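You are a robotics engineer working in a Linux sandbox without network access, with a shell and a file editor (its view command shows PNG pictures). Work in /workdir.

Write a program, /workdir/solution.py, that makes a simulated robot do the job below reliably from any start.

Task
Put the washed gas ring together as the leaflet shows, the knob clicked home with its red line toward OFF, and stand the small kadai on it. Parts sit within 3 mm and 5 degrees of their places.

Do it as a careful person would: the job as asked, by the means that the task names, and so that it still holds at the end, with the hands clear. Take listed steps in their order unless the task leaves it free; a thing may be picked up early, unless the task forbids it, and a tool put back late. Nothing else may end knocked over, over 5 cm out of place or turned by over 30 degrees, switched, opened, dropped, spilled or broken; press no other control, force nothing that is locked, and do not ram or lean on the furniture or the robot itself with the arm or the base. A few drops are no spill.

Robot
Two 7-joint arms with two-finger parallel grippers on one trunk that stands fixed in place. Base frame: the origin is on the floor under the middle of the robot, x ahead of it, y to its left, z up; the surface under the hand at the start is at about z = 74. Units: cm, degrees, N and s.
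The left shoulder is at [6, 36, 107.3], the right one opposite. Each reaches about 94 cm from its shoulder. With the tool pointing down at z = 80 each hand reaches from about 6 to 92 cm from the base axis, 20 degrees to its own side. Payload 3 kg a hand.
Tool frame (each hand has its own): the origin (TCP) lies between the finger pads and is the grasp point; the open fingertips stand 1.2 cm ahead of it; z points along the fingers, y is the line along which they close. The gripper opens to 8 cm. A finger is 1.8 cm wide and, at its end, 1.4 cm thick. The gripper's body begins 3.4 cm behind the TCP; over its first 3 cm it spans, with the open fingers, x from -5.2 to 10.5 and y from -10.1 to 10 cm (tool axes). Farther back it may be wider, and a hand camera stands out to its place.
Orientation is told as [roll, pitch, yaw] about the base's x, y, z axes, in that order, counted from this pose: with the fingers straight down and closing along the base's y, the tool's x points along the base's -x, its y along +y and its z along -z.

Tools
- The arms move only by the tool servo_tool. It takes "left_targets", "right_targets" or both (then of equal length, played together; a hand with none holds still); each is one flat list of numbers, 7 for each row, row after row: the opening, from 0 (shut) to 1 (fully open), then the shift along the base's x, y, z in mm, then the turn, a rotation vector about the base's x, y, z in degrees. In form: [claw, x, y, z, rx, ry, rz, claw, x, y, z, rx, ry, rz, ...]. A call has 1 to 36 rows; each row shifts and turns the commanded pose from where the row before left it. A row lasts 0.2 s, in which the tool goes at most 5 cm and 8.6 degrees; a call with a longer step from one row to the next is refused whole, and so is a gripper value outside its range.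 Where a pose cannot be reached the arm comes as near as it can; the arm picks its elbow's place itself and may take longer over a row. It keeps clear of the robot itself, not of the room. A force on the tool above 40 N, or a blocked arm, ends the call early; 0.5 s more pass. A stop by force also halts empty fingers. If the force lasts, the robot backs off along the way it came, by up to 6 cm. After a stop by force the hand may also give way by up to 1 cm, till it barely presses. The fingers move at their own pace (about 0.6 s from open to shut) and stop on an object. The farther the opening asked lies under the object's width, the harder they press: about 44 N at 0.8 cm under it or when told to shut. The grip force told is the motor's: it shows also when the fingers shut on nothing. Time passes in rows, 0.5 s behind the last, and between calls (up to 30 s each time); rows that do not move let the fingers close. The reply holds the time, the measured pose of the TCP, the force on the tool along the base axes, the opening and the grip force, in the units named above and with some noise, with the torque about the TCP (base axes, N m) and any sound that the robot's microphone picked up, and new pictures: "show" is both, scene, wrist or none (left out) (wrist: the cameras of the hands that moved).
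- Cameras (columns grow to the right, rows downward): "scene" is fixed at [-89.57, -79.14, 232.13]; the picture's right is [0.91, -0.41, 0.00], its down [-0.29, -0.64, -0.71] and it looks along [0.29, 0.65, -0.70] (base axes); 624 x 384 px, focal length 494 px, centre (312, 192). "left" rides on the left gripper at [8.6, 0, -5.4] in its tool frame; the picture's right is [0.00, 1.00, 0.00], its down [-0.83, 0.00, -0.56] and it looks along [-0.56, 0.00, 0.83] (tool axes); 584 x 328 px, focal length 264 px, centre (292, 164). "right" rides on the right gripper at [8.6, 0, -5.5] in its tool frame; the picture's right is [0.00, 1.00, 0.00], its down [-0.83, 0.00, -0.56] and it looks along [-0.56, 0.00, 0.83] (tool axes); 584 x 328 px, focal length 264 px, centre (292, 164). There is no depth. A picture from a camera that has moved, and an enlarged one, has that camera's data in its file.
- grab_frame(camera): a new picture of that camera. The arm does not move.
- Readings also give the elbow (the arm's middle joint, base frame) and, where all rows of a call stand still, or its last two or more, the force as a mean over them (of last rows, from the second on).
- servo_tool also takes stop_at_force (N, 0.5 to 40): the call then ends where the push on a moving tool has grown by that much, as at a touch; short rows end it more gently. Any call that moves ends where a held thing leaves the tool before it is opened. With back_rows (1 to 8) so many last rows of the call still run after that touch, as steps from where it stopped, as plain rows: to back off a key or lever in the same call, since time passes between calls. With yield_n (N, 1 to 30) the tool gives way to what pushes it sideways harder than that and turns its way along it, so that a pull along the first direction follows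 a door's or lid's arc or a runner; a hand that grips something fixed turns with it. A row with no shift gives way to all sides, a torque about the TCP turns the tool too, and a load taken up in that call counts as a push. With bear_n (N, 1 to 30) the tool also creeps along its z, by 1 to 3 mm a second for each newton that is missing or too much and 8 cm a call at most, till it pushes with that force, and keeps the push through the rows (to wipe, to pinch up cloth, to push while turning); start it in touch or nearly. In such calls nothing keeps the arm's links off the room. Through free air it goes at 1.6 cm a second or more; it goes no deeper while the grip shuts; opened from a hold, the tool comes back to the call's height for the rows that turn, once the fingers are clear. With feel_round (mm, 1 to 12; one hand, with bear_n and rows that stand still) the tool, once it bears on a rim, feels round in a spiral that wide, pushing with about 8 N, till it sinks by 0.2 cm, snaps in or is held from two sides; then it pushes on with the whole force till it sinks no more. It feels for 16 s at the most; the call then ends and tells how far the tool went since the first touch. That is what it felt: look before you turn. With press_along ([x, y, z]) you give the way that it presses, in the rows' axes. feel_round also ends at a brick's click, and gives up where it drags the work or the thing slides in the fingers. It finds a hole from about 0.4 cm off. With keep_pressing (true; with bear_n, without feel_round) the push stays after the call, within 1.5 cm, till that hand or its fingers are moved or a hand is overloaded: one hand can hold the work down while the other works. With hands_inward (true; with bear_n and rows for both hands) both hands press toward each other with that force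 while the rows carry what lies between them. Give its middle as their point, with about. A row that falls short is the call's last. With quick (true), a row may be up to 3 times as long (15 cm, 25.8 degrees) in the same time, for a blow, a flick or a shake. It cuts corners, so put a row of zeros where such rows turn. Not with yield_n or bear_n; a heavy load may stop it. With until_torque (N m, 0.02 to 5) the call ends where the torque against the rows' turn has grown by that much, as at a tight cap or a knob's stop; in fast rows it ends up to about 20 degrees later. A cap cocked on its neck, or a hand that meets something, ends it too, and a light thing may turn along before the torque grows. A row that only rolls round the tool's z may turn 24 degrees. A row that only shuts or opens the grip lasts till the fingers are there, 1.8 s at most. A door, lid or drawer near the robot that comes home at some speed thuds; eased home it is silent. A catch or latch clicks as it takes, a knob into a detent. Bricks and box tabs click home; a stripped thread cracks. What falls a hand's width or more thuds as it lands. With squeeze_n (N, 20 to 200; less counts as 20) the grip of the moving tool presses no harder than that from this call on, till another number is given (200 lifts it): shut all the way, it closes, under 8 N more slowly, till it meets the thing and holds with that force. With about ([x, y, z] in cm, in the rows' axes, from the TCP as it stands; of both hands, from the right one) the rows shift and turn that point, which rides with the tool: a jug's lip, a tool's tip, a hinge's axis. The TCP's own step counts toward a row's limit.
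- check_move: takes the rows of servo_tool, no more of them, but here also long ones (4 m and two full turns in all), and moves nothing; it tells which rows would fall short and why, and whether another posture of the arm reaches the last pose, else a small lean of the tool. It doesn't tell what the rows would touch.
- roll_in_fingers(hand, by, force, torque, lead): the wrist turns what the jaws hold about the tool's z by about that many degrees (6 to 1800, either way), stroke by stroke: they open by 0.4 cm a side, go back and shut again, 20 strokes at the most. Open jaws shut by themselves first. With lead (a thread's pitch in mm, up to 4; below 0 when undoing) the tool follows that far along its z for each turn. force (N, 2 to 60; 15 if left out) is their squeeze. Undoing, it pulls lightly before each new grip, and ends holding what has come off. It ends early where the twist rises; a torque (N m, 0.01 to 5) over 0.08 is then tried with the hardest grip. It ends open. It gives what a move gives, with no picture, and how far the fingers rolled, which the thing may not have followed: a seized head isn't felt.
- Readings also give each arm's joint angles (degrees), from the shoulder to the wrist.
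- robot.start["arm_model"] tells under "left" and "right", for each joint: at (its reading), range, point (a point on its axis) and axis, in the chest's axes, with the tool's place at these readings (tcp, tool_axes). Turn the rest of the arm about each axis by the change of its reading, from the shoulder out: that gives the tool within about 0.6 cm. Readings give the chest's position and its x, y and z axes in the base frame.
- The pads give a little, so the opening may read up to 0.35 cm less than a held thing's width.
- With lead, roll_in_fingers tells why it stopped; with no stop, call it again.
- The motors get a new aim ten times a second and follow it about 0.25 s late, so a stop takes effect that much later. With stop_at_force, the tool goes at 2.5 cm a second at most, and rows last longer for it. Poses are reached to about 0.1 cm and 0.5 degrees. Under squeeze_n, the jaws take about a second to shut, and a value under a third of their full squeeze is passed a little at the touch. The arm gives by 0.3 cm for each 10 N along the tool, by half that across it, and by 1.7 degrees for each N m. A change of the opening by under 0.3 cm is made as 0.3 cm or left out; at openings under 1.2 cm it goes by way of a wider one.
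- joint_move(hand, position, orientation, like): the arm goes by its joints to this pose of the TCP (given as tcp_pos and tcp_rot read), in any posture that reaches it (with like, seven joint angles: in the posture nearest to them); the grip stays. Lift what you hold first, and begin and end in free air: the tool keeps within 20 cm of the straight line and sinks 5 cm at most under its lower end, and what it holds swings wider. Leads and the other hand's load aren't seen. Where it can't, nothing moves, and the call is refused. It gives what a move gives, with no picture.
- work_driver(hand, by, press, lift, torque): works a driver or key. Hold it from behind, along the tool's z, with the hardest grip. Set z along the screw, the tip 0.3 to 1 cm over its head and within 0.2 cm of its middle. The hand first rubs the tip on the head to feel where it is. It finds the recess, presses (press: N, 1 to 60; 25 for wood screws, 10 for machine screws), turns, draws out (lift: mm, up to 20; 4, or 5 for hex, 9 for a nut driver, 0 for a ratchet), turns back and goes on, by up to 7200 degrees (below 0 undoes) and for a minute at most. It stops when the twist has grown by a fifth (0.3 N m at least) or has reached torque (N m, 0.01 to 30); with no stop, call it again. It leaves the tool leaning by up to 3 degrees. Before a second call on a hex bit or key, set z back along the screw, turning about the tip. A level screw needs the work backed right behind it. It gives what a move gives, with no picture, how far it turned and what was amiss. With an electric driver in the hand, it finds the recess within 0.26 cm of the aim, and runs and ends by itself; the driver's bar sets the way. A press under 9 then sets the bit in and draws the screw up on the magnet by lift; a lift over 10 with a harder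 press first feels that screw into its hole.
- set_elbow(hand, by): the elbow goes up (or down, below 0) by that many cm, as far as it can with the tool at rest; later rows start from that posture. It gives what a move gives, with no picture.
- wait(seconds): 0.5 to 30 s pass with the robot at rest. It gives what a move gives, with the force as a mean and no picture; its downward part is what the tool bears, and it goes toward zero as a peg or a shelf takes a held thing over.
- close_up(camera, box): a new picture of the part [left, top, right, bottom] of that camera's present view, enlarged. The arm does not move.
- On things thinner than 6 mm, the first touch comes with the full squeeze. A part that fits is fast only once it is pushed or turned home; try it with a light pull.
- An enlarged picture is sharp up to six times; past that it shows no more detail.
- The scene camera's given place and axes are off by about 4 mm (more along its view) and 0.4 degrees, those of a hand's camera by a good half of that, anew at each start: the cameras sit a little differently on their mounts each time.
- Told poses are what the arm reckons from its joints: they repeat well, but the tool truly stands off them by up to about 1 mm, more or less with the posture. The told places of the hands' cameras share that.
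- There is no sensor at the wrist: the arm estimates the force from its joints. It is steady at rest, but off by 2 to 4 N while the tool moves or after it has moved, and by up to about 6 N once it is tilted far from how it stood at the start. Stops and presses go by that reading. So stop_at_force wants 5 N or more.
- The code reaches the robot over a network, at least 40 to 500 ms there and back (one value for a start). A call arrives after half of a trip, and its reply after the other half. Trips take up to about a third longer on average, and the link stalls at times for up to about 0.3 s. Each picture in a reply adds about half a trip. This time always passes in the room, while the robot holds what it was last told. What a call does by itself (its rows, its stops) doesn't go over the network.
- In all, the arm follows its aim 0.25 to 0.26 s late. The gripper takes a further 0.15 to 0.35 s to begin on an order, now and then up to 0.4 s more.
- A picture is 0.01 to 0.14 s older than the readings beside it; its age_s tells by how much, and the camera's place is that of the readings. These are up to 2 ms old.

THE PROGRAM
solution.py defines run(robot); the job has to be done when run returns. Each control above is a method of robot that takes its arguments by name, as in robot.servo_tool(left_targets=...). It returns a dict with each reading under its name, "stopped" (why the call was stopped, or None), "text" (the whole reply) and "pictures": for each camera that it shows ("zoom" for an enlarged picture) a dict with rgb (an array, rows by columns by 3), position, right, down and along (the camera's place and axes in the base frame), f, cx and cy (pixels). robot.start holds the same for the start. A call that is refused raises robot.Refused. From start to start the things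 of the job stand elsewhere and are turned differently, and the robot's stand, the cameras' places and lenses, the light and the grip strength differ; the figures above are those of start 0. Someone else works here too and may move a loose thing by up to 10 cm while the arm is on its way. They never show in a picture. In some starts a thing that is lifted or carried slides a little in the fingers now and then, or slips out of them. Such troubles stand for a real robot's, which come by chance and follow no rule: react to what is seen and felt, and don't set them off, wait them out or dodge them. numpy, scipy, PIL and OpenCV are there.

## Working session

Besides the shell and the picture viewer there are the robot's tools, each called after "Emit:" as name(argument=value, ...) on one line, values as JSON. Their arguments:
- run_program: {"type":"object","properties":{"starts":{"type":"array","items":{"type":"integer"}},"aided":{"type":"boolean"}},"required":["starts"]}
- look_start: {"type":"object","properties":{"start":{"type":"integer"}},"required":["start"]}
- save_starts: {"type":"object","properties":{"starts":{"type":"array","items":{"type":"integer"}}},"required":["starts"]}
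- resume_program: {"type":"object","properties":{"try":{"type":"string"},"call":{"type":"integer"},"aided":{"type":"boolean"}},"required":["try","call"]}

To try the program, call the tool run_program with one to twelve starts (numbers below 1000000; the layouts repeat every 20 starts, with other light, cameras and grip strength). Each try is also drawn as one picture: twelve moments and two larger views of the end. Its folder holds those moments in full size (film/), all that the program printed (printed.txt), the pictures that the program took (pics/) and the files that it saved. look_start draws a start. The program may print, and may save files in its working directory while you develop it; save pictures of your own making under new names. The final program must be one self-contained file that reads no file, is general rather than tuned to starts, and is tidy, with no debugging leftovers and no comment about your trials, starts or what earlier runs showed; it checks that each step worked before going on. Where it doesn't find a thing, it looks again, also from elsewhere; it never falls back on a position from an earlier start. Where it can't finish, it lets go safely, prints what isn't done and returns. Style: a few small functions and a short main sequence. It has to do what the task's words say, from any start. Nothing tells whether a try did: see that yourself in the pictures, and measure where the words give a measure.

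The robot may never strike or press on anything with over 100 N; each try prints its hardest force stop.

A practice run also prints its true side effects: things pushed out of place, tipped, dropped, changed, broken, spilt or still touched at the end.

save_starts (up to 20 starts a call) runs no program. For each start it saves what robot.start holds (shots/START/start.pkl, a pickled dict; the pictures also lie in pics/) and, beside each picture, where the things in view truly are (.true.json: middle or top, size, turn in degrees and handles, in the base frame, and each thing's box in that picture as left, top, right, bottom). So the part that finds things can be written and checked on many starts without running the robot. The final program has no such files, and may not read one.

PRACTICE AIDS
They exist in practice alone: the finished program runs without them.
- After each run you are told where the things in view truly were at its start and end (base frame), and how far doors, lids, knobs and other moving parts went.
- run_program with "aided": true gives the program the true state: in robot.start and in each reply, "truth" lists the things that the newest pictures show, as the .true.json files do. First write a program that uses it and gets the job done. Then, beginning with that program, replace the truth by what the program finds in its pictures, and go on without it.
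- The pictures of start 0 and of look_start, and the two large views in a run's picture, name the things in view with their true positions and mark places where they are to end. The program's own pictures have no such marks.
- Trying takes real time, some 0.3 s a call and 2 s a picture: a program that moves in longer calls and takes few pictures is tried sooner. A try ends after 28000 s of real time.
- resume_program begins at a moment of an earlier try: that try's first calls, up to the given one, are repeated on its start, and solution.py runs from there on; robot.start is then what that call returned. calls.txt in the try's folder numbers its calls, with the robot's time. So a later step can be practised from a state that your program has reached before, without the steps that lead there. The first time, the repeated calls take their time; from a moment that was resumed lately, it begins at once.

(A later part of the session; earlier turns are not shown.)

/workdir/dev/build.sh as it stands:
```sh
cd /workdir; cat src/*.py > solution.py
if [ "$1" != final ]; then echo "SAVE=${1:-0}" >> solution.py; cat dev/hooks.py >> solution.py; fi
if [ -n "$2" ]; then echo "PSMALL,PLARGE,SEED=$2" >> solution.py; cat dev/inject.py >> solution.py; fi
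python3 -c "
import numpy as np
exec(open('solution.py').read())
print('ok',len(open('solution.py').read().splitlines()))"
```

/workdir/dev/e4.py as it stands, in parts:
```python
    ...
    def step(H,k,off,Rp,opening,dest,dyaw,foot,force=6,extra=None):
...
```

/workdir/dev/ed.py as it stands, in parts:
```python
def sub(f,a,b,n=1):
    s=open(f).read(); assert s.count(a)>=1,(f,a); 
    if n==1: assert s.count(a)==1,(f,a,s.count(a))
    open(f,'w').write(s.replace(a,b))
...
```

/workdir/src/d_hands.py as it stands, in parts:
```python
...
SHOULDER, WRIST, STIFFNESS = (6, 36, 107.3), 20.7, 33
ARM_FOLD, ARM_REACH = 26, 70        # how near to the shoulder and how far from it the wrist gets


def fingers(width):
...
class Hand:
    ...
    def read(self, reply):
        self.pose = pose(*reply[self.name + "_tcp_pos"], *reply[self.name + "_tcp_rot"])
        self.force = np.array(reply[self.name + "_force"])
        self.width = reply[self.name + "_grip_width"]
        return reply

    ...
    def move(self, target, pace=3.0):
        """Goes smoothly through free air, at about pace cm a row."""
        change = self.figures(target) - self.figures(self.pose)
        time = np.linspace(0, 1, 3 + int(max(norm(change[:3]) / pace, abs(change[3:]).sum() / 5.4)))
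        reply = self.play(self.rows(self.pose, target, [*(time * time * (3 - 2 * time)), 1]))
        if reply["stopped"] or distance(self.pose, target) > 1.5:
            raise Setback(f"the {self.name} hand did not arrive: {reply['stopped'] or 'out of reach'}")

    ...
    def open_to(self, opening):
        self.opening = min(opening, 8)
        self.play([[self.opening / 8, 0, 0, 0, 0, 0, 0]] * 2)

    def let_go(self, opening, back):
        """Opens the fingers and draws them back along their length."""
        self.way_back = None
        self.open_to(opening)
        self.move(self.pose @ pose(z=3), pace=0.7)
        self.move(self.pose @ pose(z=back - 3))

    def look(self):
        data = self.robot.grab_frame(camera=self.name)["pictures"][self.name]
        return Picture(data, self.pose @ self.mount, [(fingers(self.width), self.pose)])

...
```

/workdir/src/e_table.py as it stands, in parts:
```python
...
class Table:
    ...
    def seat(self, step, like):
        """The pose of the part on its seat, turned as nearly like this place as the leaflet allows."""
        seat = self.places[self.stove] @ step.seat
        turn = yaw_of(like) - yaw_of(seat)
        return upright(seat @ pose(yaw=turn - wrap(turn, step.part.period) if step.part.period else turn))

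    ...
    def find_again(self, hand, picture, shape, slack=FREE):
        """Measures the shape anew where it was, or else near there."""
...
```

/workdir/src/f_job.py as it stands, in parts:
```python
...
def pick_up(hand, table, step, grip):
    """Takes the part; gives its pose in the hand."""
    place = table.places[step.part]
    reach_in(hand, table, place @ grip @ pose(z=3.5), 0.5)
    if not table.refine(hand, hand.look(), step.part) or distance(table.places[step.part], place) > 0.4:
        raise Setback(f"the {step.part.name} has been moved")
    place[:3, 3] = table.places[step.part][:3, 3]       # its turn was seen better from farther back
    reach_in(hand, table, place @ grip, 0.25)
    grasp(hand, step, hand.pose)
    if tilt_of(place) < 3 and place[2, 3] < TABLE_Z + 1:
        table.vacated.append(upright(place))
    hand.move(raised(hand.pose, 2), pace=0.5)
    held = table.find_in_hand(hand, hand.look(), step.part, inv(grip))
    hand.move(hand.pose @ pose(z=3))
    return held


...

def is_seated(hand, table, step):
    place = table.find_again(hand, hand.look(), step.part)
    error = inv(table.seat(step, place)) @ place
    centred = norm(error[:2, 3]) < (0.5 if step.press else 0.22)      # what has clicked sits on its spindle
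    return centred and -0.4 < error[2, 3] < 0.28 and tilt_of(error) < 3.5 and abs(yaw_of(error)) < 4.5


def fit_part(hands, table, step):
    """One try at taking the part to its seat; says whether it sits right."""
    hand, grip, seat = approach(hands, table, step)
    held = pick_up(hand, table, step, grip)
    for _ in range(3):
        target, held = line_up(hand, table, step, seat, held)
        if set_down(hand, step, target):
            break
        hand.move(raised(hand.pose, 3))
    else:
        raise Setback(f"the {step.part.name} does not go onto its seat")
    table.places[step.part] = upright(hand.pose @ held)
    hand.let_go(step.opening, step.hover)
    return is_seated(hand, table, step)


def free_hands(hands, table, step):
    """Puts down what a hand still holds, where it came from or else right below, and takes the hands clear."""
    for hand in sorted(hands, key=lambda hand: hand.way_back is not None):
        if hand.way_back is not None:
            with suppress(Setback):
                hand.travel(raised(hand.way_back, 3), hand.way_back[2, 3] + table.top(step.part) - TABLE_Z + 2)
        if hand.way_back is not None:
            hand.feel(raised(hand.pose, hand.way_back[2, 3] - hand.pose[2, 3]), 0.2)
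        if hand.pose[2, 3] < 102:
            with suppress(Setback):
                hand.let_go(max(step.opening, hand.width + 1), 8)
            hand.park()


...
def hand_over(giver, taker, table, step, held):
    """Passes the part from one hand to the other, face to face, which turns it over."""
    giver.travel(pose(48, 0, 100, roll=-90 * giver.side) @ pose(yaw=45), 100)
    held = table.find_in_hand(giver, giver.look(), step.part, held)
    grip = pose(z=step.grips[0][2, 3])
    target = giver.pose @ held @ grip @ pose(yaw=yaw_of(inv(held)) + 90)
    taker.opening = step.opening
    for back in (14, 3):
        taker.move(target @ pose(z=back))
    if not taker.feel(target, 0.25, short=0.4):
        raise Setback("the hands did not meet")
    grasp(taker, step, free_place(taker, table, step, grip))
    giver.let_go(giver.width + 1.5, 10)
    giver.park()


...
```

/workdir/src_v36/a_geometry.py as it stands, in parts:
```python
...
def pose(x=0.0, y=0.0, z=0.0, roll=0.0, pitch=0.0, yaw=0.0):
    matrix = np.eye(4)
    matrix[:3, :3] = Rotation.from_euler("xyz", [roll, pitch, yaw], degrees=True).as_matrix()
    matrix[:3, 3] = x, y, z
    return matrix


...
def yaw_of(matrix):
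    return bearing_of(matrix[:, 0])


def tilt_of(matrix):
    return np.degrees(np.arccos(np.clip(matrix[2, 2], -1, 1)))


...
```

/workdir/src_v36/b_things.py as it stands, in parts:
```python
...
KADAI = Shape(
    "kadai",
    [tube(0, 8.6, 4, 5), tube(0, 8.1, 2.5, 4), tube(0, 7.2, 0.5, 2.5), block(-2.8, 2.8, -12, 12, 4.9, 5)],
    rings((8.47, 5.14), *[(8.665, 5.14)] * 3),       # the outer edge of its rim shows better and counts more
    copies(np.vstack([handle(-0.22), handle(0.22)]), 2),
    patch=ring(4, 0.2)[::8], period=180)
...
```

```bash
cd /workdir; cp -r src src_v46; cat dev/ed.py; python3 - <<'E'
exec(open('/workdir/dev/ed.py').read())
sub(D,'''    def let_go(self, opening, back):
        """Opens the fingers and draws them back along their length."""
        self.way_back = None
        self.open_to(opening)
        self.move(self.pose @ pose(z=3), pace=0.7)
        self.move(self.pose @ pose(z=back - 3))
''','''    def draw_back(self, length, pace=3.0):
        self.move(self.pose @ pose(z=length), pace)

    def let_go(self, opening):
        """Opens the fingers and draws them just clear."""
        self.way_back = None
        self.open_to(opening)
        self.draw_back(CLEAR, pace=0.7)
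''')
sub(D,'''ARM_FOLD, ARM_REACH = 26, 70        # how near to the shoulder and how far from it the wrist gets
''','''ARM_FOLD, ARM_REACH = 26, 70        # how near to the shoulder and how far from it the wrist gets
CLEAR = 3                           # how far back the fingers are clear of a part
''')
sub(F,'''    hand.move(hand.pose @ pose(z=3))
    return held''','''    hand.draw_back(CLEAR)
    return held''')
sub(F,'''def is_seated(hand, table, step):
    place = table.find_again(hand, hand.look(), step.part)
    error = inv(table.seat(step, place)) @ place
    centred = norm(error[:2, 3]) < (0.5 if step.press else 0.22)      # what has clicked sits on its spindle
    return centred and -0.4 < error[2, 3] < 0.28 and tilt_of(error) < 3.5 and abs(yaw_of(error)) < 4.5
''','''def off_seat(hand, table, step):
    """Looks at the part; gives its pose in the frame of its seat."""
    place = table.find_again(hand, hand.look(), step.part)
    return inv(table.seat(step, place)) @ place


def is_seated(hand, table, step):
    """Draws the hand back from the part and looks how it sits."""
    close = [off_seat(hand, table, step)] if step.part is KADAI else []     # from afar its wall passes for its rim
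    hand.draw_back(step.hover - CLEAR)
    error = off_seat(hand, table, step)
    shifts = [norm(seen[:2, 3]) for seen in (*close, error)]
    centred = max(shifts) < 0.5 and (step.press or shifts[0] < 0.22)        # what has clicked sits on its spindle
    return centred and -0.4 < error[2, 3] < 0.28 and tilt_of(error) < 3.5 and abs(yaw_of(error)) < 4.5
''')
sub(F,'hand.let_go(step.opening, step.hover)','hand.let_go(step.opening)')
sub(F,'''                hand.let_go(max(step.opening, hand.width + 1), 8)
''','''                hand.let_go(max(step.opening, hand.width + 1))
                hand.draw_back(5)
''')
sub(F,'''    giver.let_go(giver.width + 1.5, 10)
''','''    giver.let_go(giver.width + 1.5)
    giver.draw_back(7)
''')
E
grep -n "let_go" src/* dev/hooks.py dev/inject.py; sh dev/build.sh 1; cat src/ee_lost.py
```

```text
def sub(f,a,b,n=1):
    s=open(f).read(); assert s.count(a)>=1,(f,a); 
    if n==1: assert s.count(a)==1,(f,a,s.count(a))
    open(f,'w').write(s.replace(a,b))
def between(f,a,b,new):
    s=open(f).read(); i=s.index(a); j=s.index(b,i) if b else len(s); open(f,'w').write(s[:i]+new+s[j:])
A,B,C,D,E,F=['/workdir/src/'+x for x in 'a_geometry.py b_things.py c_vision.py d_hands.py e_table.py f_job.py'.split()]
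H='/workdir/dev/hooks.py'
L='/workdir/src/ee_lost.py'
src/d_hands.py:129:    def let_go(self, opening):
src/f_job.py:171:    hand.let_go(step.opening)
src/f_job.py:185:                hand.let_go(max(step.opening, hand.width + 1))
src/f_job.py:213:    giver.let_go(giver.width + 1.5)
ok 1306


# ---------------------------------------------------------------- finding a part that was lost

def new_patches(picture, before, part, places):
    """For each place, how much more a patch of the part's size stands out there than it did before."""
    size = 0.6 * part.radius / picture.pixel_size(pose(*picture.eye[:2], TABLE_Z))
    now, then = (norm(cv2.GaussianBlur(soft, (0, 0), size) - cv2.GaussianBlur(soft, (0, 0), 2 * size), axis=2)
                 for soft in (picture.soft, before.soft))
    return map_coordinates((now - then).T, picture.pixels(places[:, :3, 3]).T, order=1) / 8


def likely_spots(table, pictures, part):
    """The few points at which pictures from above most likely show the part, lying any way."""
    sightings, above = [], (0, 0, 100)
    stove = table.places[table.stove]
    burner = stove @ pose(*BURNER)
    for picture, before in zip(pictures, table.first_pictures):
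        sightings.append(table.search(picture, part, picture.eye[:2], 50))
        floor = table.standing_places(picture, part, picture.eye[:2], 50)
        floor = floor[~hidden(floor[:, :3, 3] + (0, 0, 1), picture.eye, [CASE], stove, 0)]
        apart = raised(floor[norm(floor[:, :2, 3] - burner[:2, 3], axis=1) > 16], 1)
        sightings += spaced(new_patches(picture, before, part, apart), apart, 1)
        for lie in part.lies(30) if len(floor) else ():
            edges = part.face(lie, above).circles
            edges = edges[~hidden(apply(lie, edges[:, 0]), above, *part.bodies_at(lie)[0], -0.03)]
            places = floor @ raised(lie, -part.lowest(lie))
            for score, place in likely_places(picture, part.underside or part, edges, places, before):
                # parts on edge, and those among the many edges round the burner, are easily seen where there are none
                trust = (0.6 + 0.4 * abs(lie[2, 2])) * (1 if distance(place, burner) > 10 else 0.7)
                sightings.append((score * trust, place))
    sightings = [(score, place @ pose(z=part.waist)) for score, place in sightings if score > 0.2]
    return [pose(*place[:3, 3]) for _, place in spaced(*zip(*sightings), 4)] if sightings else []


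def ways_round(hand, spot, up):
    """Sets of three poses from which the hand sees the spot; near its shoulder they lean outward."""
    back, out = 0.67 * up - 5, hand.wrist(spot)[:2]
    lean = np.degrees(max(0, ARM_FOLD + 1 + back - norm(out)) / (up + WRIST))
    over = spot @ pose(pitch=lean, yaw=bearing_of(out)) @ pose(z=up)
    return [[over @ pose(yaw=turn * hand.side) @ pose(x=-back) for turn in turns]
            for turns in ((45, -35, -115), (75, 25, -25), (-45, -95, -145))]


def look_round(hands, table, part, spot):
    """Pictures of the spot from three sides, plain and enlarged; none if no hand gets round it."""
    height = max(table.top() + 4, spot[2, 3] + 2 * part.radius + 4)
    pictures, enlarged = [], []
    for hand in sorted(hands, key=lambda hand: hand.stretch(spot)):
        other_than(hand, hands).park()
        for place in next(filter(hand.can_reach, ways_round(hand, spot, height - spot[2, 3])), ()):
            hand.travel(place, height)
            pictures.append(hand.look())
            enlarged.append(hand.close_up(pictures[-1], apply(spot, ring(part.radius + 1, 0)[:, 0])))
        if pictures:
            break
    return pictures, enlarged


def own_agreement(views, part, places):
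    """The agreement less what straight edges give, which pass for circles on edge but go on beyond the part."""
    axis = places[0, :3, 2]
    aside = pose(yaw=bearing_of(axis)) @ pose(y=2.2 * part.radius)
    beyond = np.mean([agreement(views, pose(*way * aside[:3, 3]) @ places).clip(0) for way in (-1, 1)], axis=0)
    return agreement(views, places) - norm(axis[:2]) * beyond


def measure_lying(pictures, table, part, guess):
    """A score for how well the pictures show the part lying about the guess, and its pose there."""
    score, place = measure(pictures, part, guess, table.others(part), TUMBLED, SPREAD[TUMBLED], least=0.9)
    views = views_of(pictures, part, place, table.others(part))
    if not views or part.lowest(place) < table.level(place[None, :3, 3])[0] - 0.5:
        return 0, place
    return min(score, own_agreement(views, part, place[None])[0]), place


def sight_lying(pictures, enlarged, table, part, spot):
    """The best sighting of the part near the spot, lying any way."""
    shifts, others, guesses = grid(*[span(1.8, 0.2)] * 3), table.others(part), []
    shifts = shifts[spot[2, 3] + shifts[:, 2] > table.level(spot[:3, 3] + shifts)]
    for lie in part.lies(22.5):
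        views = views_of(pictures, part, spot @ lie, others, "circles")
        if views:
            places = shifted(spot @ lie, shifts)
            scores = own_agreement([(picture, edges[::len(edges) // 20 + 1]) for picture, edges in views], part, places)
            guesses.append((scores.max(), places[scores.argmax()]))
    guesses = [best_turn(pictures[1], part, place) for _, place in sorted(guesses, key=itemgetter(0))[-12:]]
    score, place = best_of(measure_lying(pictures, table, part, guess) for guess in guesses)
    if score > LIKELY and part.underside:
        place = max((fit(views_of(enlarged, part, guess, others), guess, TUMBLED)
                     for guess in (place, place @ pose(z=2 * part.waist, roll=180))),
                    key=lambda place: sum(len(edges) * (picture.agreement(edges, place[None])[0] - 0.2)
                                          for picture, edges in views_of(enlarged, part, place, others)))
    return score, place


def track_down(hands, table, part):
    """Looks from above for the stove and a part that was lost, then closely wherever the part may lie."""
    examined = []
    for pictures in overviews(hands):
        table.note(pictures, [table.stove])
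        best = 0, None
        for spot in likely_spots(table, pictures, part) if table.stove in table.places else ():
            if best[0] < CERTAIN and all(distance(spot, other) > 1.2 for other in examined):
                examined.append(spot)
                best = best_of([best, sight_lying(*look_round(hands, table, part, spot), table, part, spot)])
        if best[0] > LIKELY:
            table.places[part] = best[1]
            return
```

Emit:
run_program(starts=[727,732,107,112,48,20,57,61], aided=true)

```text
start 727: the program ran to its end; ended at 328 s after 241 calls; force stops 0; side effects: none; picture: runs/049_start727/film.png
truly, at the start (base frame, cm): single gas ring middle [66.5, 8.0, 78.2], turned -101.0 degrees; round drip tray middle [54.3, 47.4, 75.0], turned -90.0 degrees; grey burner base middle [56.5, -13.2, 75.5], turned -90.0 degrees; brass flame ring middle [49.5, -19.2, 75.0], turned -90.0 degrees; black burner top middle [56.5, -25.2, 75.1], turned -90.0 degrees; four prong pot rest middle [71.0, 38.6, 77.4], turned -90.0 degrees; small aluminium kadai middle [70.0, -22.0, 77.5], turned -90.0 degrees; black gas ring knob middle [60.4, -38.8, 75.2], turned 173.0 degrees; teal drying tray middle [62.0, -22.0, 74.6], turned -90.0 degrees; gas ring leaflet middle [93.0, 8.0, 87.3], turned -90.0 degrees; blue drying tray middle [63.4, 42.2, 74.6], turned -90.0 degrees; yellow napkin middle [81.1, -50.9, 74.6], its own corners [[73.7, -50.8, 74.1], [63.4, -60.4, 74.2], [82.1, -44.7, 74.2], [100.5, -44.3, 74.9]], 54% lying open
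truly, at the end (base frame, cm): single gas ring middle [66.5, 8.0, 78.2], turned -101.0 degrees; round drip tray middle [69.2, 7.5, 80.6], turned -100.0 degrees; grey burner base middle [69.2, 7.4, 82.3], turned -71.0 degrees; brass flame ring middle [69.3, 7.4, 83.5], turned -102.0 degrees; black burner top middle [69.2, 7.5, 84.2], turned -75.0 degrees; four prong pot rest middle [69.2, 7.5, 83.0], turned -101.0 degrees; small aluminium kadai middle [69.2, 7.3, 89.1], turned -103.0 degrees; black gas ring knob middle [55.4, 2.5, 81.5], turned -101.0 degrees

 318.3 #237    see r o050 kadai score 0.64 vis 0.54 [69.20 7.35 86.02 | 0.0 -0.0 -11.6]  err [0.   0.05 0.02] yaw 1.4 truetilt 0
 321.0 #240    see r o051 kadai score 0.60 vis 0.78 [68.94 7.21 86.01 | -0.0 0.0 -13.3]  err [-0.26 -0.09  0.01] yaw -0.3 truetilt 0
 321.0 #240 SEATED kadai [-0.22 -0.24 0.03 | -0.0 0.0 -1.8] TRUE [-0.01 -0.18  0.  ] yaw -2 tilt 0
 327.7 #241 END cpu 24

start 732: the program ran to its end; ended at 317 s after 227 calls; force stops 0; side effects: none; picture: runs/049_start732/film.png
truly, at the start (base frame, cm): single gas ring middle [55.8, 23.3, 78.2], turned -80.0 degrees; round drip tray middle [42.5, 59.8, 75.0], turned -92.0 degrees; grey burner base middle [47.9, 1.0, 75.5], turned -94.0 degrees; brass flame ring middle [40.5, -4.5, 75.0], turned -94.0 degrees; black burner top middle [47.1, -11.0, 75.1], turned -94.0 degrees; four prong pot rest middle [59.0, 50.3, 77.4], turned -92.0 degrees; small aluminium kadai middle [60.8, -8.7, 77.5], turned -94.0 degrees; teal drying tray middle [52.8, -8.1, 74.6], turned -94.0 degrees; yellow napkin middle [71.1, -36.0, 74.6], its own corners [[63.6, -35.8, 74.1], [53.4, -45.4, 74.2], [72.1, -29.8, 74.2], [90.5, -29.3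, 74.9]], 54% lying open; blue drying tray middle [51.5, 54.2, 74.6], turned -92.0 degrees; gas ring leaflet middle [83.0, 23.0, 87.3], turned -90.0 degrees
truly, at the end (base frame, cm): single gas ring middle [55.8, 23.3, 78.2], turned -80.0 degrees; round drip tray middle [58.5, 23.9, 80.6], turned -80.0 degrees; four prong pot rest middle [58.5, 23.9, 83.0], turned -80.0 degrees; small aluminium kadai middle [58.4, 23.7, 89.1], turned -80.0 degrees; black gas ring knob middle [47.5, 14.2, 81.5], turned -80.0 degrees; blue drying tray middle [51.5, 54.2, 74.6], turned -92.0 degrees
.8]
 307.8 #223    see l o049 kadai score 0.62 vis 0.46 [58.46 23.80 86.05 | -0.0 -0.0 9.8]  err [0.06 0.1  0.05] yaw -0.2 truetilt 0
 311.0 #226    see l o050 kadai score 0.60 vis 0.77 [58.19 23.96 86.08 | -0.0 0.0 10.9]  err [-0.21  0.26  0.08] yaw 0.9 truetilt 0
 311.0 #226 SEATED kadai [-0.26 0.17 0.09 | -0.0 0.0 0.6] TRUE [-0.16 -0.07  0.  ] yaw 0 tilt 0
 316.9 #227 END cpu 24

start 107: the program ran to its end; ended at 338 s after 239 calls; force stops 0; side effects: none; picture: runs/049_start107/film.png
truly, at the start (base frame, cm): single gas ring middle [66.5, 8.0, 78.2], turned -101.0 degrees; round drip tray middle [54.3, 47.4, 75.0], turned -90.0 degrees; grey burner base middle [56.5, -13.2, 75.5], turned -90.0 degrees; brass flame ring middle [49.5, -19.2, 75.0], turned -90.0 degrees; black burner top middle [56.5, -25.2, 75.1], turned -90.0 degrees; four prong pot rest middle [71.0, 38.6, 77.4], turned -90.0 degrees; small aluminium kadai middle [70.0, -22.0, 77.5], turned -90.0 degrees; black gas ring knob middle [60.4, -38.8, 75.2], turned 173.0 degrees; teal drying tray middle [62.0, -22.0, 74.6], turned -90.0 degrees; gas ring leaflet middle [93.0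, 8.0, 87.3], turned -90.0 degrees; blue drying tray middle [63.4, 42.2, 74.6], turned -90.0 degrees
truly, at the end (base frame, cm): single gas ring middle [66.5, 8.0, 78.2], turned -101.0 degrees; round drip tray middle [69.2, 7.5, 80.6], turned -106.0 degrees; grey burner base middle [69.3, 7.5, 82.3], turned -101.0 degrees; brass flame ring middle [69.4, 7.5, 83.5], turned -102.0 degrees; black burner top middle [69.3, 7.5, 84.2], turned -74.0 degrees; four prong pot rest middle [69.2, 7.5, 83.0], turned -102.0 degrees; small aluminium kadai middle [69.2, 7.5, 89.1], turned -101.0 degrees; black gas ring knob middle [55.4, 2.5, 81.5], turned -102.0 degrees
  0.2]
 327.9 #235    see r o050 kadai score 0.61 vis 0.50 [69.21 7.68 86.07 | 0.0 -0.0 -10.1]  err [0.01 0.18 0.07] yaw 0.9 truetilt 0
 330.8 #238    see r o051 kadai score 0.57 vis 0.79 [69.13 7.62 86.07 | 0.0 0.0 -10.7]  err [-0.07  0.12  0.07] yaw 0.3 truetilt 0
 330.8 #238 SEATED kadai [-0.16 0.08 0.10 | 0.0 0.0 0.5] TRUE [-0.04  0.01  0.  ] yaw 0 tilt 0
 337.9 #239 END cpu 24

start 112: the program ran to its end; ended at 306 s after 245 calls; force stops 0; side effects: none; picture: runs/049_start112/film.png
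truly, at the start (base frame, cm): single gas ring middle [55.8, 23.3, 78.2], turned -80.0 degrees; round drip tray middle [42.5, 59.8, 75.0], turned -92.0 degrees; grey burner base middle [47.9, 1.0, 75.5], turned -94.0 degrees; brass flame ring middle [40.5, -4.5, 75.0], turned -94.0 degrees; black burner top middle [47.1, -10.9, 75.1], turned -94.0 degrees; four prong pot rest middle [58.9, 50.3, 77.4], turned -92.0 degrees; small aluminium kadai middle [60.8, -8.7, 77.5], turned -94.0 degrees; black gas ring knob middle [45.8, -19.3, 75.6], turned 49.0 degrees; gas ring leaflet middle [83.0, 23.0, 87.3], turned -90.0 degrees; blue drying tray middle [51.5, 54.2, 74.6], turned -92.0 degrees; teal drying tray middle [52.8, -8.1, 74.6], turned -94.0 degrees; yellow napkin middle [71.1, -35.9, 74.6], its own corners [[63.7, -35.8, 74.1], [53.4, -45.4, 74.2], [72.1, -29.7, 74.2], [90.5, -29.3, 74.9]], 54% lying open
truly, at the end (base frame, cm): single gas ring middle [55.8, 23.3, 78.2], turned -80.0 degrees; round drip tray middle [58.5, 23.9, 80.6], turned -79.0 degrees; four prong pot rest middle [58.5, 23.9, 83.0], turned -80.0 degrees; small aluminium kadai middle [58.6, 24.0, 89.1], turned -80.0 degrees; black gas ring knob middle [47.5, 14.2, 81.5], turned -80.0 degrees; blue drying tray middle [51.5, 54.2, 74.6], turned -92.0 degrees
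0.4]
 297.6 #241    see l o052 kadai score 0.61 vis 0.44 [58.68 23.93 86.06 | -0.0 -0.0 10.4]  err [ 0.08 -0.07  0.06] yaw 0.4 truetilt 0
 300.3 #244    see l o053 kadai score 0.57 vis 0.77 [58.51 23.98 86.07 | 0.0 0.0 9.7]  err [-0.09 -0.02  0.07] yaw -0.3 truetilt 0
 300.3 #244 SEATED kadai [-0.02 0.17 0.11 | 0.0 0.0 -0.6] TRUE [0.09 0.19 0.  ] yaw 0 tilt 0
 305.5 #245 END cpu 30

start 48: the program ran to its end; ended at 394 s after 237 calls; force stops 0; side effects: none; picture: runs/049_start48/film.png
truly, at the start (base frame, cm): single gas ring middle [50.8, 14.0, 78.2], turned -83.0 degrees; round drip tray middle [35.9, 49.4, 75.0], turned -88.0 degrees; grey burner base middle [41.9, -7.2, 75.5], turned -87.0 degrees; brass flame ring middle [34.5, -12.2, 75.0], turned -97.0 degrees; black burner top middle [42.5, -19.2, 75.1], turned -87.0 degrees; four prong pot rest middle [53.1, 41.3, 77.4], turned -88.0 degrees; small aluminium kadai middle [55.8, -15.4, 77.5], turned -87.0 degrees; black gas ring knob middle [32.2, -34.3, 75.2], turned -89.0 degrees; gas ring leaflet middle [78.0, 13.0, 87.3], turned -90.0 degrees; teal drying tray middle [47.8, -15.8, 74.6], turned -87.0 degrees; yellow napkin middle [66.1, -45.9, 74.6], its own corners [[58.7, -45.8, 74.1], [48.4, -55.4, 74.2], [67.1, -39.7, 74.2], [85.5, -39.3, 74.9]], 54% lying open
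truly, at the end (base frame, cm): single gas ring middle [50.8, 14.0, 78.2], turned -83.0 degrees; round drip tray middle [53.5, 14.2, 80.6], turned -79.0 degrees; grey burner base middle [53.5, 14.4, 82.3], turned -88.0 degrees; brass flame ring middle [53.4, 14.4, 83.5], turned -91.0 degrees; black burner top middle [53.4, 14.4, 84.2], turned -79.0 degrees; four prong pot rest middle [53.6, 14.4, 83.0], turned -84.0 degrees; small aluminium kadai middle [53.5, 14.2, 89.1], turned -85.0 degrees; black gas ring knob middle [41.9, 5.4, 81.5], turned -83.0 degrees; blue drying tray middle [45.3, 44.6, 74.6], turned -88.0 degrees
9]
 381.7 #233    see r o050 kadai score 0.64 vis 0.52 [53.43 14.35 86.00 | 0.0 -0.0 6.4]  err [-0.07  0.15 -0.  ] yaw 1.4 truetilt 0
 385.6 #236    see r o051 kadai score 0.60 vis 0.84 [53.36 14.35 85.97 | 0.0 0.0 5.7]  err [-0.14  0.15 -0.03] yaw 0.7 truetilt 0
 385.6 #236 SEATED kadai [-0.17 0.01 -0.00 | 0.0 0.0 -0.7] TRUE [-0.09 -0.14  0.  ] yaw -2 tilt 0
 394.1 #237 END cpu 24

start 20: the program ran to its end; ended at 291 s after 241 calls; force stops 0; side effects: none; picture: runs/049_start20/film.png
truly, at the start (base frame, cm): single gas ring middle [50.4, 29.3, 78.2], turned -90.0 degrees; round drip tray middle [37.3, 65.9, 75.0], turned -90.0 degrees; grey burner base middle [41.3, 7.5, 75.5], turned -90.0 degrees; brass flame ring middle [34.3, 1.5, 75.0], turned -90.0 degrees; black burner top middle [41.4, -4.5, 75.1], turned -90.0 degrees; four prong pot rest middle [54.1, 57.2, 77.4], turned -90.0 degrees; small aluminium kadai middle [54.9, -1.3, 77.5], turned -90.0 degrees; black gas ring knob middle [30.5, -18.4, 75.2], turned -154.0 degrees; teal drying tray middle [46.9, -1.3, 74.6], turned -90.0 degrees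; gas ring leaflet middle [77.7, 32.4, 87.3], turned -94.0 degrees; blue drying tray middle [46.5, 60.8, 74.6], turned -90.0 degrees
truly, at the end (base frame, cm): single gas ring middle [50.4, 29.3, 78.2], turned -90.0 degrees; round drip tray middle [53.1, 29.3, 80.6], turned -89.0 degrees; four prong pot rest middle [53.0, 29.3, 83.0], turned -90.0 degrees; small aluminium kadai middle [53.1, 29.2, 89.1], turned -91.0 degrees; black gas ring knob middle [40.5, 21.8, 81.5], turned -90.0 degrees; blue drying tray middle [46.5, 60.8, 74.6], turned -90.0 degrees
283.4 #237    see l o052 kadai score 0.63 vis 0.52 [53.13 29.32 85.94 | 0.0 -0.0 -1.7]  err [ 0.03  0.12 -0.06] yaw -0.7 truetilt 0
 286.1 #240    see l o053 kadai score 0.60 vis 0.83 [52.98 29.40 85.97 | 0.0 0.0 -0.5]  err [-0.12  0.2  -0.03] yaw 0.5 truetilt 0
 286.1 #240 SEATED kadai [-0.09 -0.02 -0.01 | 0.0 0.0 -0.6] TRUE [-0.09 -0.11  0.  ] yaw -1 tilt 0
 290.8 #241 END cpu 24

start 57: the program ran to its end; ended at 342 s after 242 calls; force stops 0; side effects: none; picture: runs/049_start57/film.png
truly, at the start (base frame, cm): single gas ring middle [47.0, 12.0, 78.2], turned -84.0 degrees; round drip tray middle [36.7, 46.8, 75.0], turned -86.0 degrees; grey burner base middle [41.2, -8.5, 75.5], turned -89.0 degrees; brass flame ring middle [33.5, -6.7, 75.0], turned 80.0 degrees; black burner top middle [34.2, -15.4, 75.1], turned 4.0 degrees; four prong pot rest middle [54.0, 39.1, 77.4], turned -86.0 degrees; small aluminium kadai middle [54.8, -17.0, 77.5], turned -89.0 degrees; black gas ring knob middle [44.1, -33.0, 75.2], turned -38.0 degrees; gas ring leaflet middle [78.3, 14.7, 87.3], turned -86.0 degrees; teal drying tray middle [46.8, -17.1, 74.6], turned -89.0 degrees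; blue drying tray middle [46.2, 42.2, 74.6], turned -86.0 degrees; yellow napkin middle [66.1, -46.0, 74.6], its own corners [[58.6, -45.8, 74.1], [48.4, -55.4, 74.2], [67.1, -39.8, 74.2], [85.5, -39.3, 74.9]], 54% lying open
truly, at the end (base frame, cm): single gas ring middle [47.0, 12.0, 78.2], turned -84.0 degrees; round drip tray middle [49.7, 12.3, 80.6], turned -84.0 degrees; grey burner base middle [49.8, 12.3, 82.3], turned -85.0 degrees; brass flame ring middle [49.7, 12.4, 83.5], turned 86.0 degrees; black burner top middle [49.8, 12.4, 84.2], turned 10.0 degrees; four prong pot rest middle [49.8, 12.3, 83.0], turned -84.0 degrees; small aluminium kadai middle [49.8, 12.5, 89.1], turned -84.0 degrees; black gas ring knob middle [38.1, 3.5, 81.5], turned -84.0 degrees; blue drying tray middle [46.2, 42.2, 74.6], turned -86.0 degrees
6  0.2]
 330.9 #238    see r o050 kadai score 0.62 vis 0.52 [49.88 12.52 86.02 | -0.0 -0.0 6.0]  err [0.08 0.02 0.02] yaw -0.0 truetilt 0
 334.1 #241    see r o051 kadai score 0.58 vis 0.82 [49.74 12.46 86.07 | 0.0 0.0 5.9]  err [-0.06 -0.04  0.07] yaw -0.1 truetilt 0
 334.1 #241 SEATED kadai [-0.03 0.06 0.10 | 0.0 0.0 -0.2] TRUE [0.05 0.19 0.  ] yaw 0 tilt 0
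 341.4 #242 END cpu 24

start 61: the program ran to its end; ended at 345 s after 237 calls; force stops 0; side effects: none; picture: runs/049_start61/film.png
truly, at the start (base frame, cm): single gas ring middle [52.9, 17.3, 78.2], turned 92.0 degrees; round drip tray middle [35.8, 53.9, 75.0], turned -91.0 degrees; grey burner base middle [40.6, -2.6, 75.5], turned 111.0 degrees; brass flame ring middle [34.9, -10.8, 75.0], turned -88.0 degrees; black burner top middle [42.1, -16.6, 75.1], turned -88.0 degrees; four prong pot rest middle [52.5, 44.9, 77.4], turned -91.0 degrees; small aluminium kadai middle [55.9, -9.6, 77.5], turned -90.0 degrees; black gas ring knob middle [37.2, -25.2, 75.6], turned -12.0 degrees; teal drying tray middle [47.5, -13.2, 74.6], turned -88.0 degrees; gas ring leaflet middle [78.0, 18.0, 87.3], turned -90.0 degrees; yellow napkin middle [66.1, -41.0, 74.6], its own corners [[58.6, -40.8, 74.1], [48.4, -50.4, 74.2], [67.1, -34.8, 74.2], [85.5, -34.3, 74.9]], 54% lying open; blue drying tray middle [45.0, 48.6, 74.6], turned -91.0 degrees
truly, at the end (base frame, cm): single gas ring middle [52.9, 17.3, 78.2], turned 92.0 degrees; round drip tray middle [50.0, 17.1, 80.6], turned -92.0 degrees; grey burner base middle [50.1, 17.1, 82.3], turned 113.0 degrees; brass flame ring middle [50.1, 17.1, 83.5], turned -85.0 degrees; black burner top middle [50.1, 17.1, 84.2], turned -83.0 degrees; four prong pot rest middle [50.2, 17.2, 83.0], turned -87.0 degrees; small aluminium kadai middle [50.1, 17.1, 89.1], turned -87.0 degrees; black gas ring knob middle [62.3, 25.2, 81.5], turned 93.0 degrees; blue drying tray middle [45.0, 48.6, 74.6], turned -91.0 degrees
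0.2  1.1]
 335.7 #233    see l o050 kadai score 0.62 vis 0.52 [50.14 17.10 86.07 | 0.0 -0.0 2.5]  err [0.04 0.   0.07] yaw -0.5 truetilt 0
 339.1 #236    see l o051 kadai score 0.59 vis 0.83 [50.19 17.07 86.01 | 0.0 0.0 2.6]  err [ 0.09 -0.03  0.01] yaw -0.4 truetilt 0
 339.1 #236 SEATED kadai [0.09 -0.04 0.03 | 0.0 0.0 0.2] TRUE [0.02 0.09 0.  ] yaw 1 tilt 0
 344.9 #237 END cpu 24
```

```bash
cd /workdir; sh dev/build.sh final; cp solution.py final_v50.py; md5sum solution.py; awk 'length>120' solution.py | wc -l; python3 -m pyflakes solution.py 2>&1 | head; grep -nE "truth|open\(|pickle|SAVE" solution.py; diff final_v46.py final_v50.py
```

```text
ok 1201
bbec1893985fbcf57ff8173a8b06dd2a  solution.py
0
python3.13: No module named pyflakes
492a493
> CLEAR = 3                           # how far back the fingers are clear of a part
603,604c604,608
<     def let_go(self, opening, back):
<         """Opens the fingers and draws them back along their length."""
---
>     def draw_back(self, length, pace=3.0):
>         self.move(self.pose @ pose(z=length), pace)
> 
>     def let_go(self, opening):
>         """Opens the fingers and draws them just clear."""
607,608c611
<         self.move(self.pose @ pose(z=3), pace=0.7)
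<         self.move(self.pose @ pose(z=back - 3))
---
>         self.draw_back(CLEAR, pace=0.7)
1033c1036
<     hand.move(hand.pose @ pose(z=3))
---
>     hand.draw_back(CLEAR)
1070c1073,1074
< def is_seated(hand, table, step):
---
> def off_seat(hand, table, step):
>     """Looks at the part; gives its pose in the frame of its seat."""
1072,1073c1076,1085
<     error = inv(table.seat(step, place)) @ place
<     centred = norm(error[:2, 3]) < (0.5 if step.press else 0.22)      # what has clicked sits on its spindle
---
>     return inv(table.seat(step, place)) @ place
> 
> 
> def is_seated(hand, table, step):
>     """Draws the hand back from the part and looks how it sits."""
>     close = [off_seat(hand, table, step)] if step.part is KADAI else []     # from afar its wall passes for its rim
>     hand.draw_back(step.hover - CLEAR)
>     error = off_seat(hand, table, step)
>     shifts = [norm(seen[:2, 3]) for seen in (*close, error)]
>     centred = max(shifts) < 0.5 and (step.press or shifts[0] < 0.22)        # what has clicked sits on its spindle
1089c1101
<     hand.let_go(step.opening, step.hover)
---
>     hand.let_go(step.opening)
1103c1115,1116
<                 hand.let_go(max(step.opening, hand.width + 1), 8)
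---
>                 hand.let_go(max(step.opening, hand.width + 1))
>                 hand.draw_back(5)
1130c1143,1144
<     giver.let_go(giver.width + 1.5, 10)
---
>     giver.let_go(giver.width + 1.5)
>     giver.draw_back(7)
```

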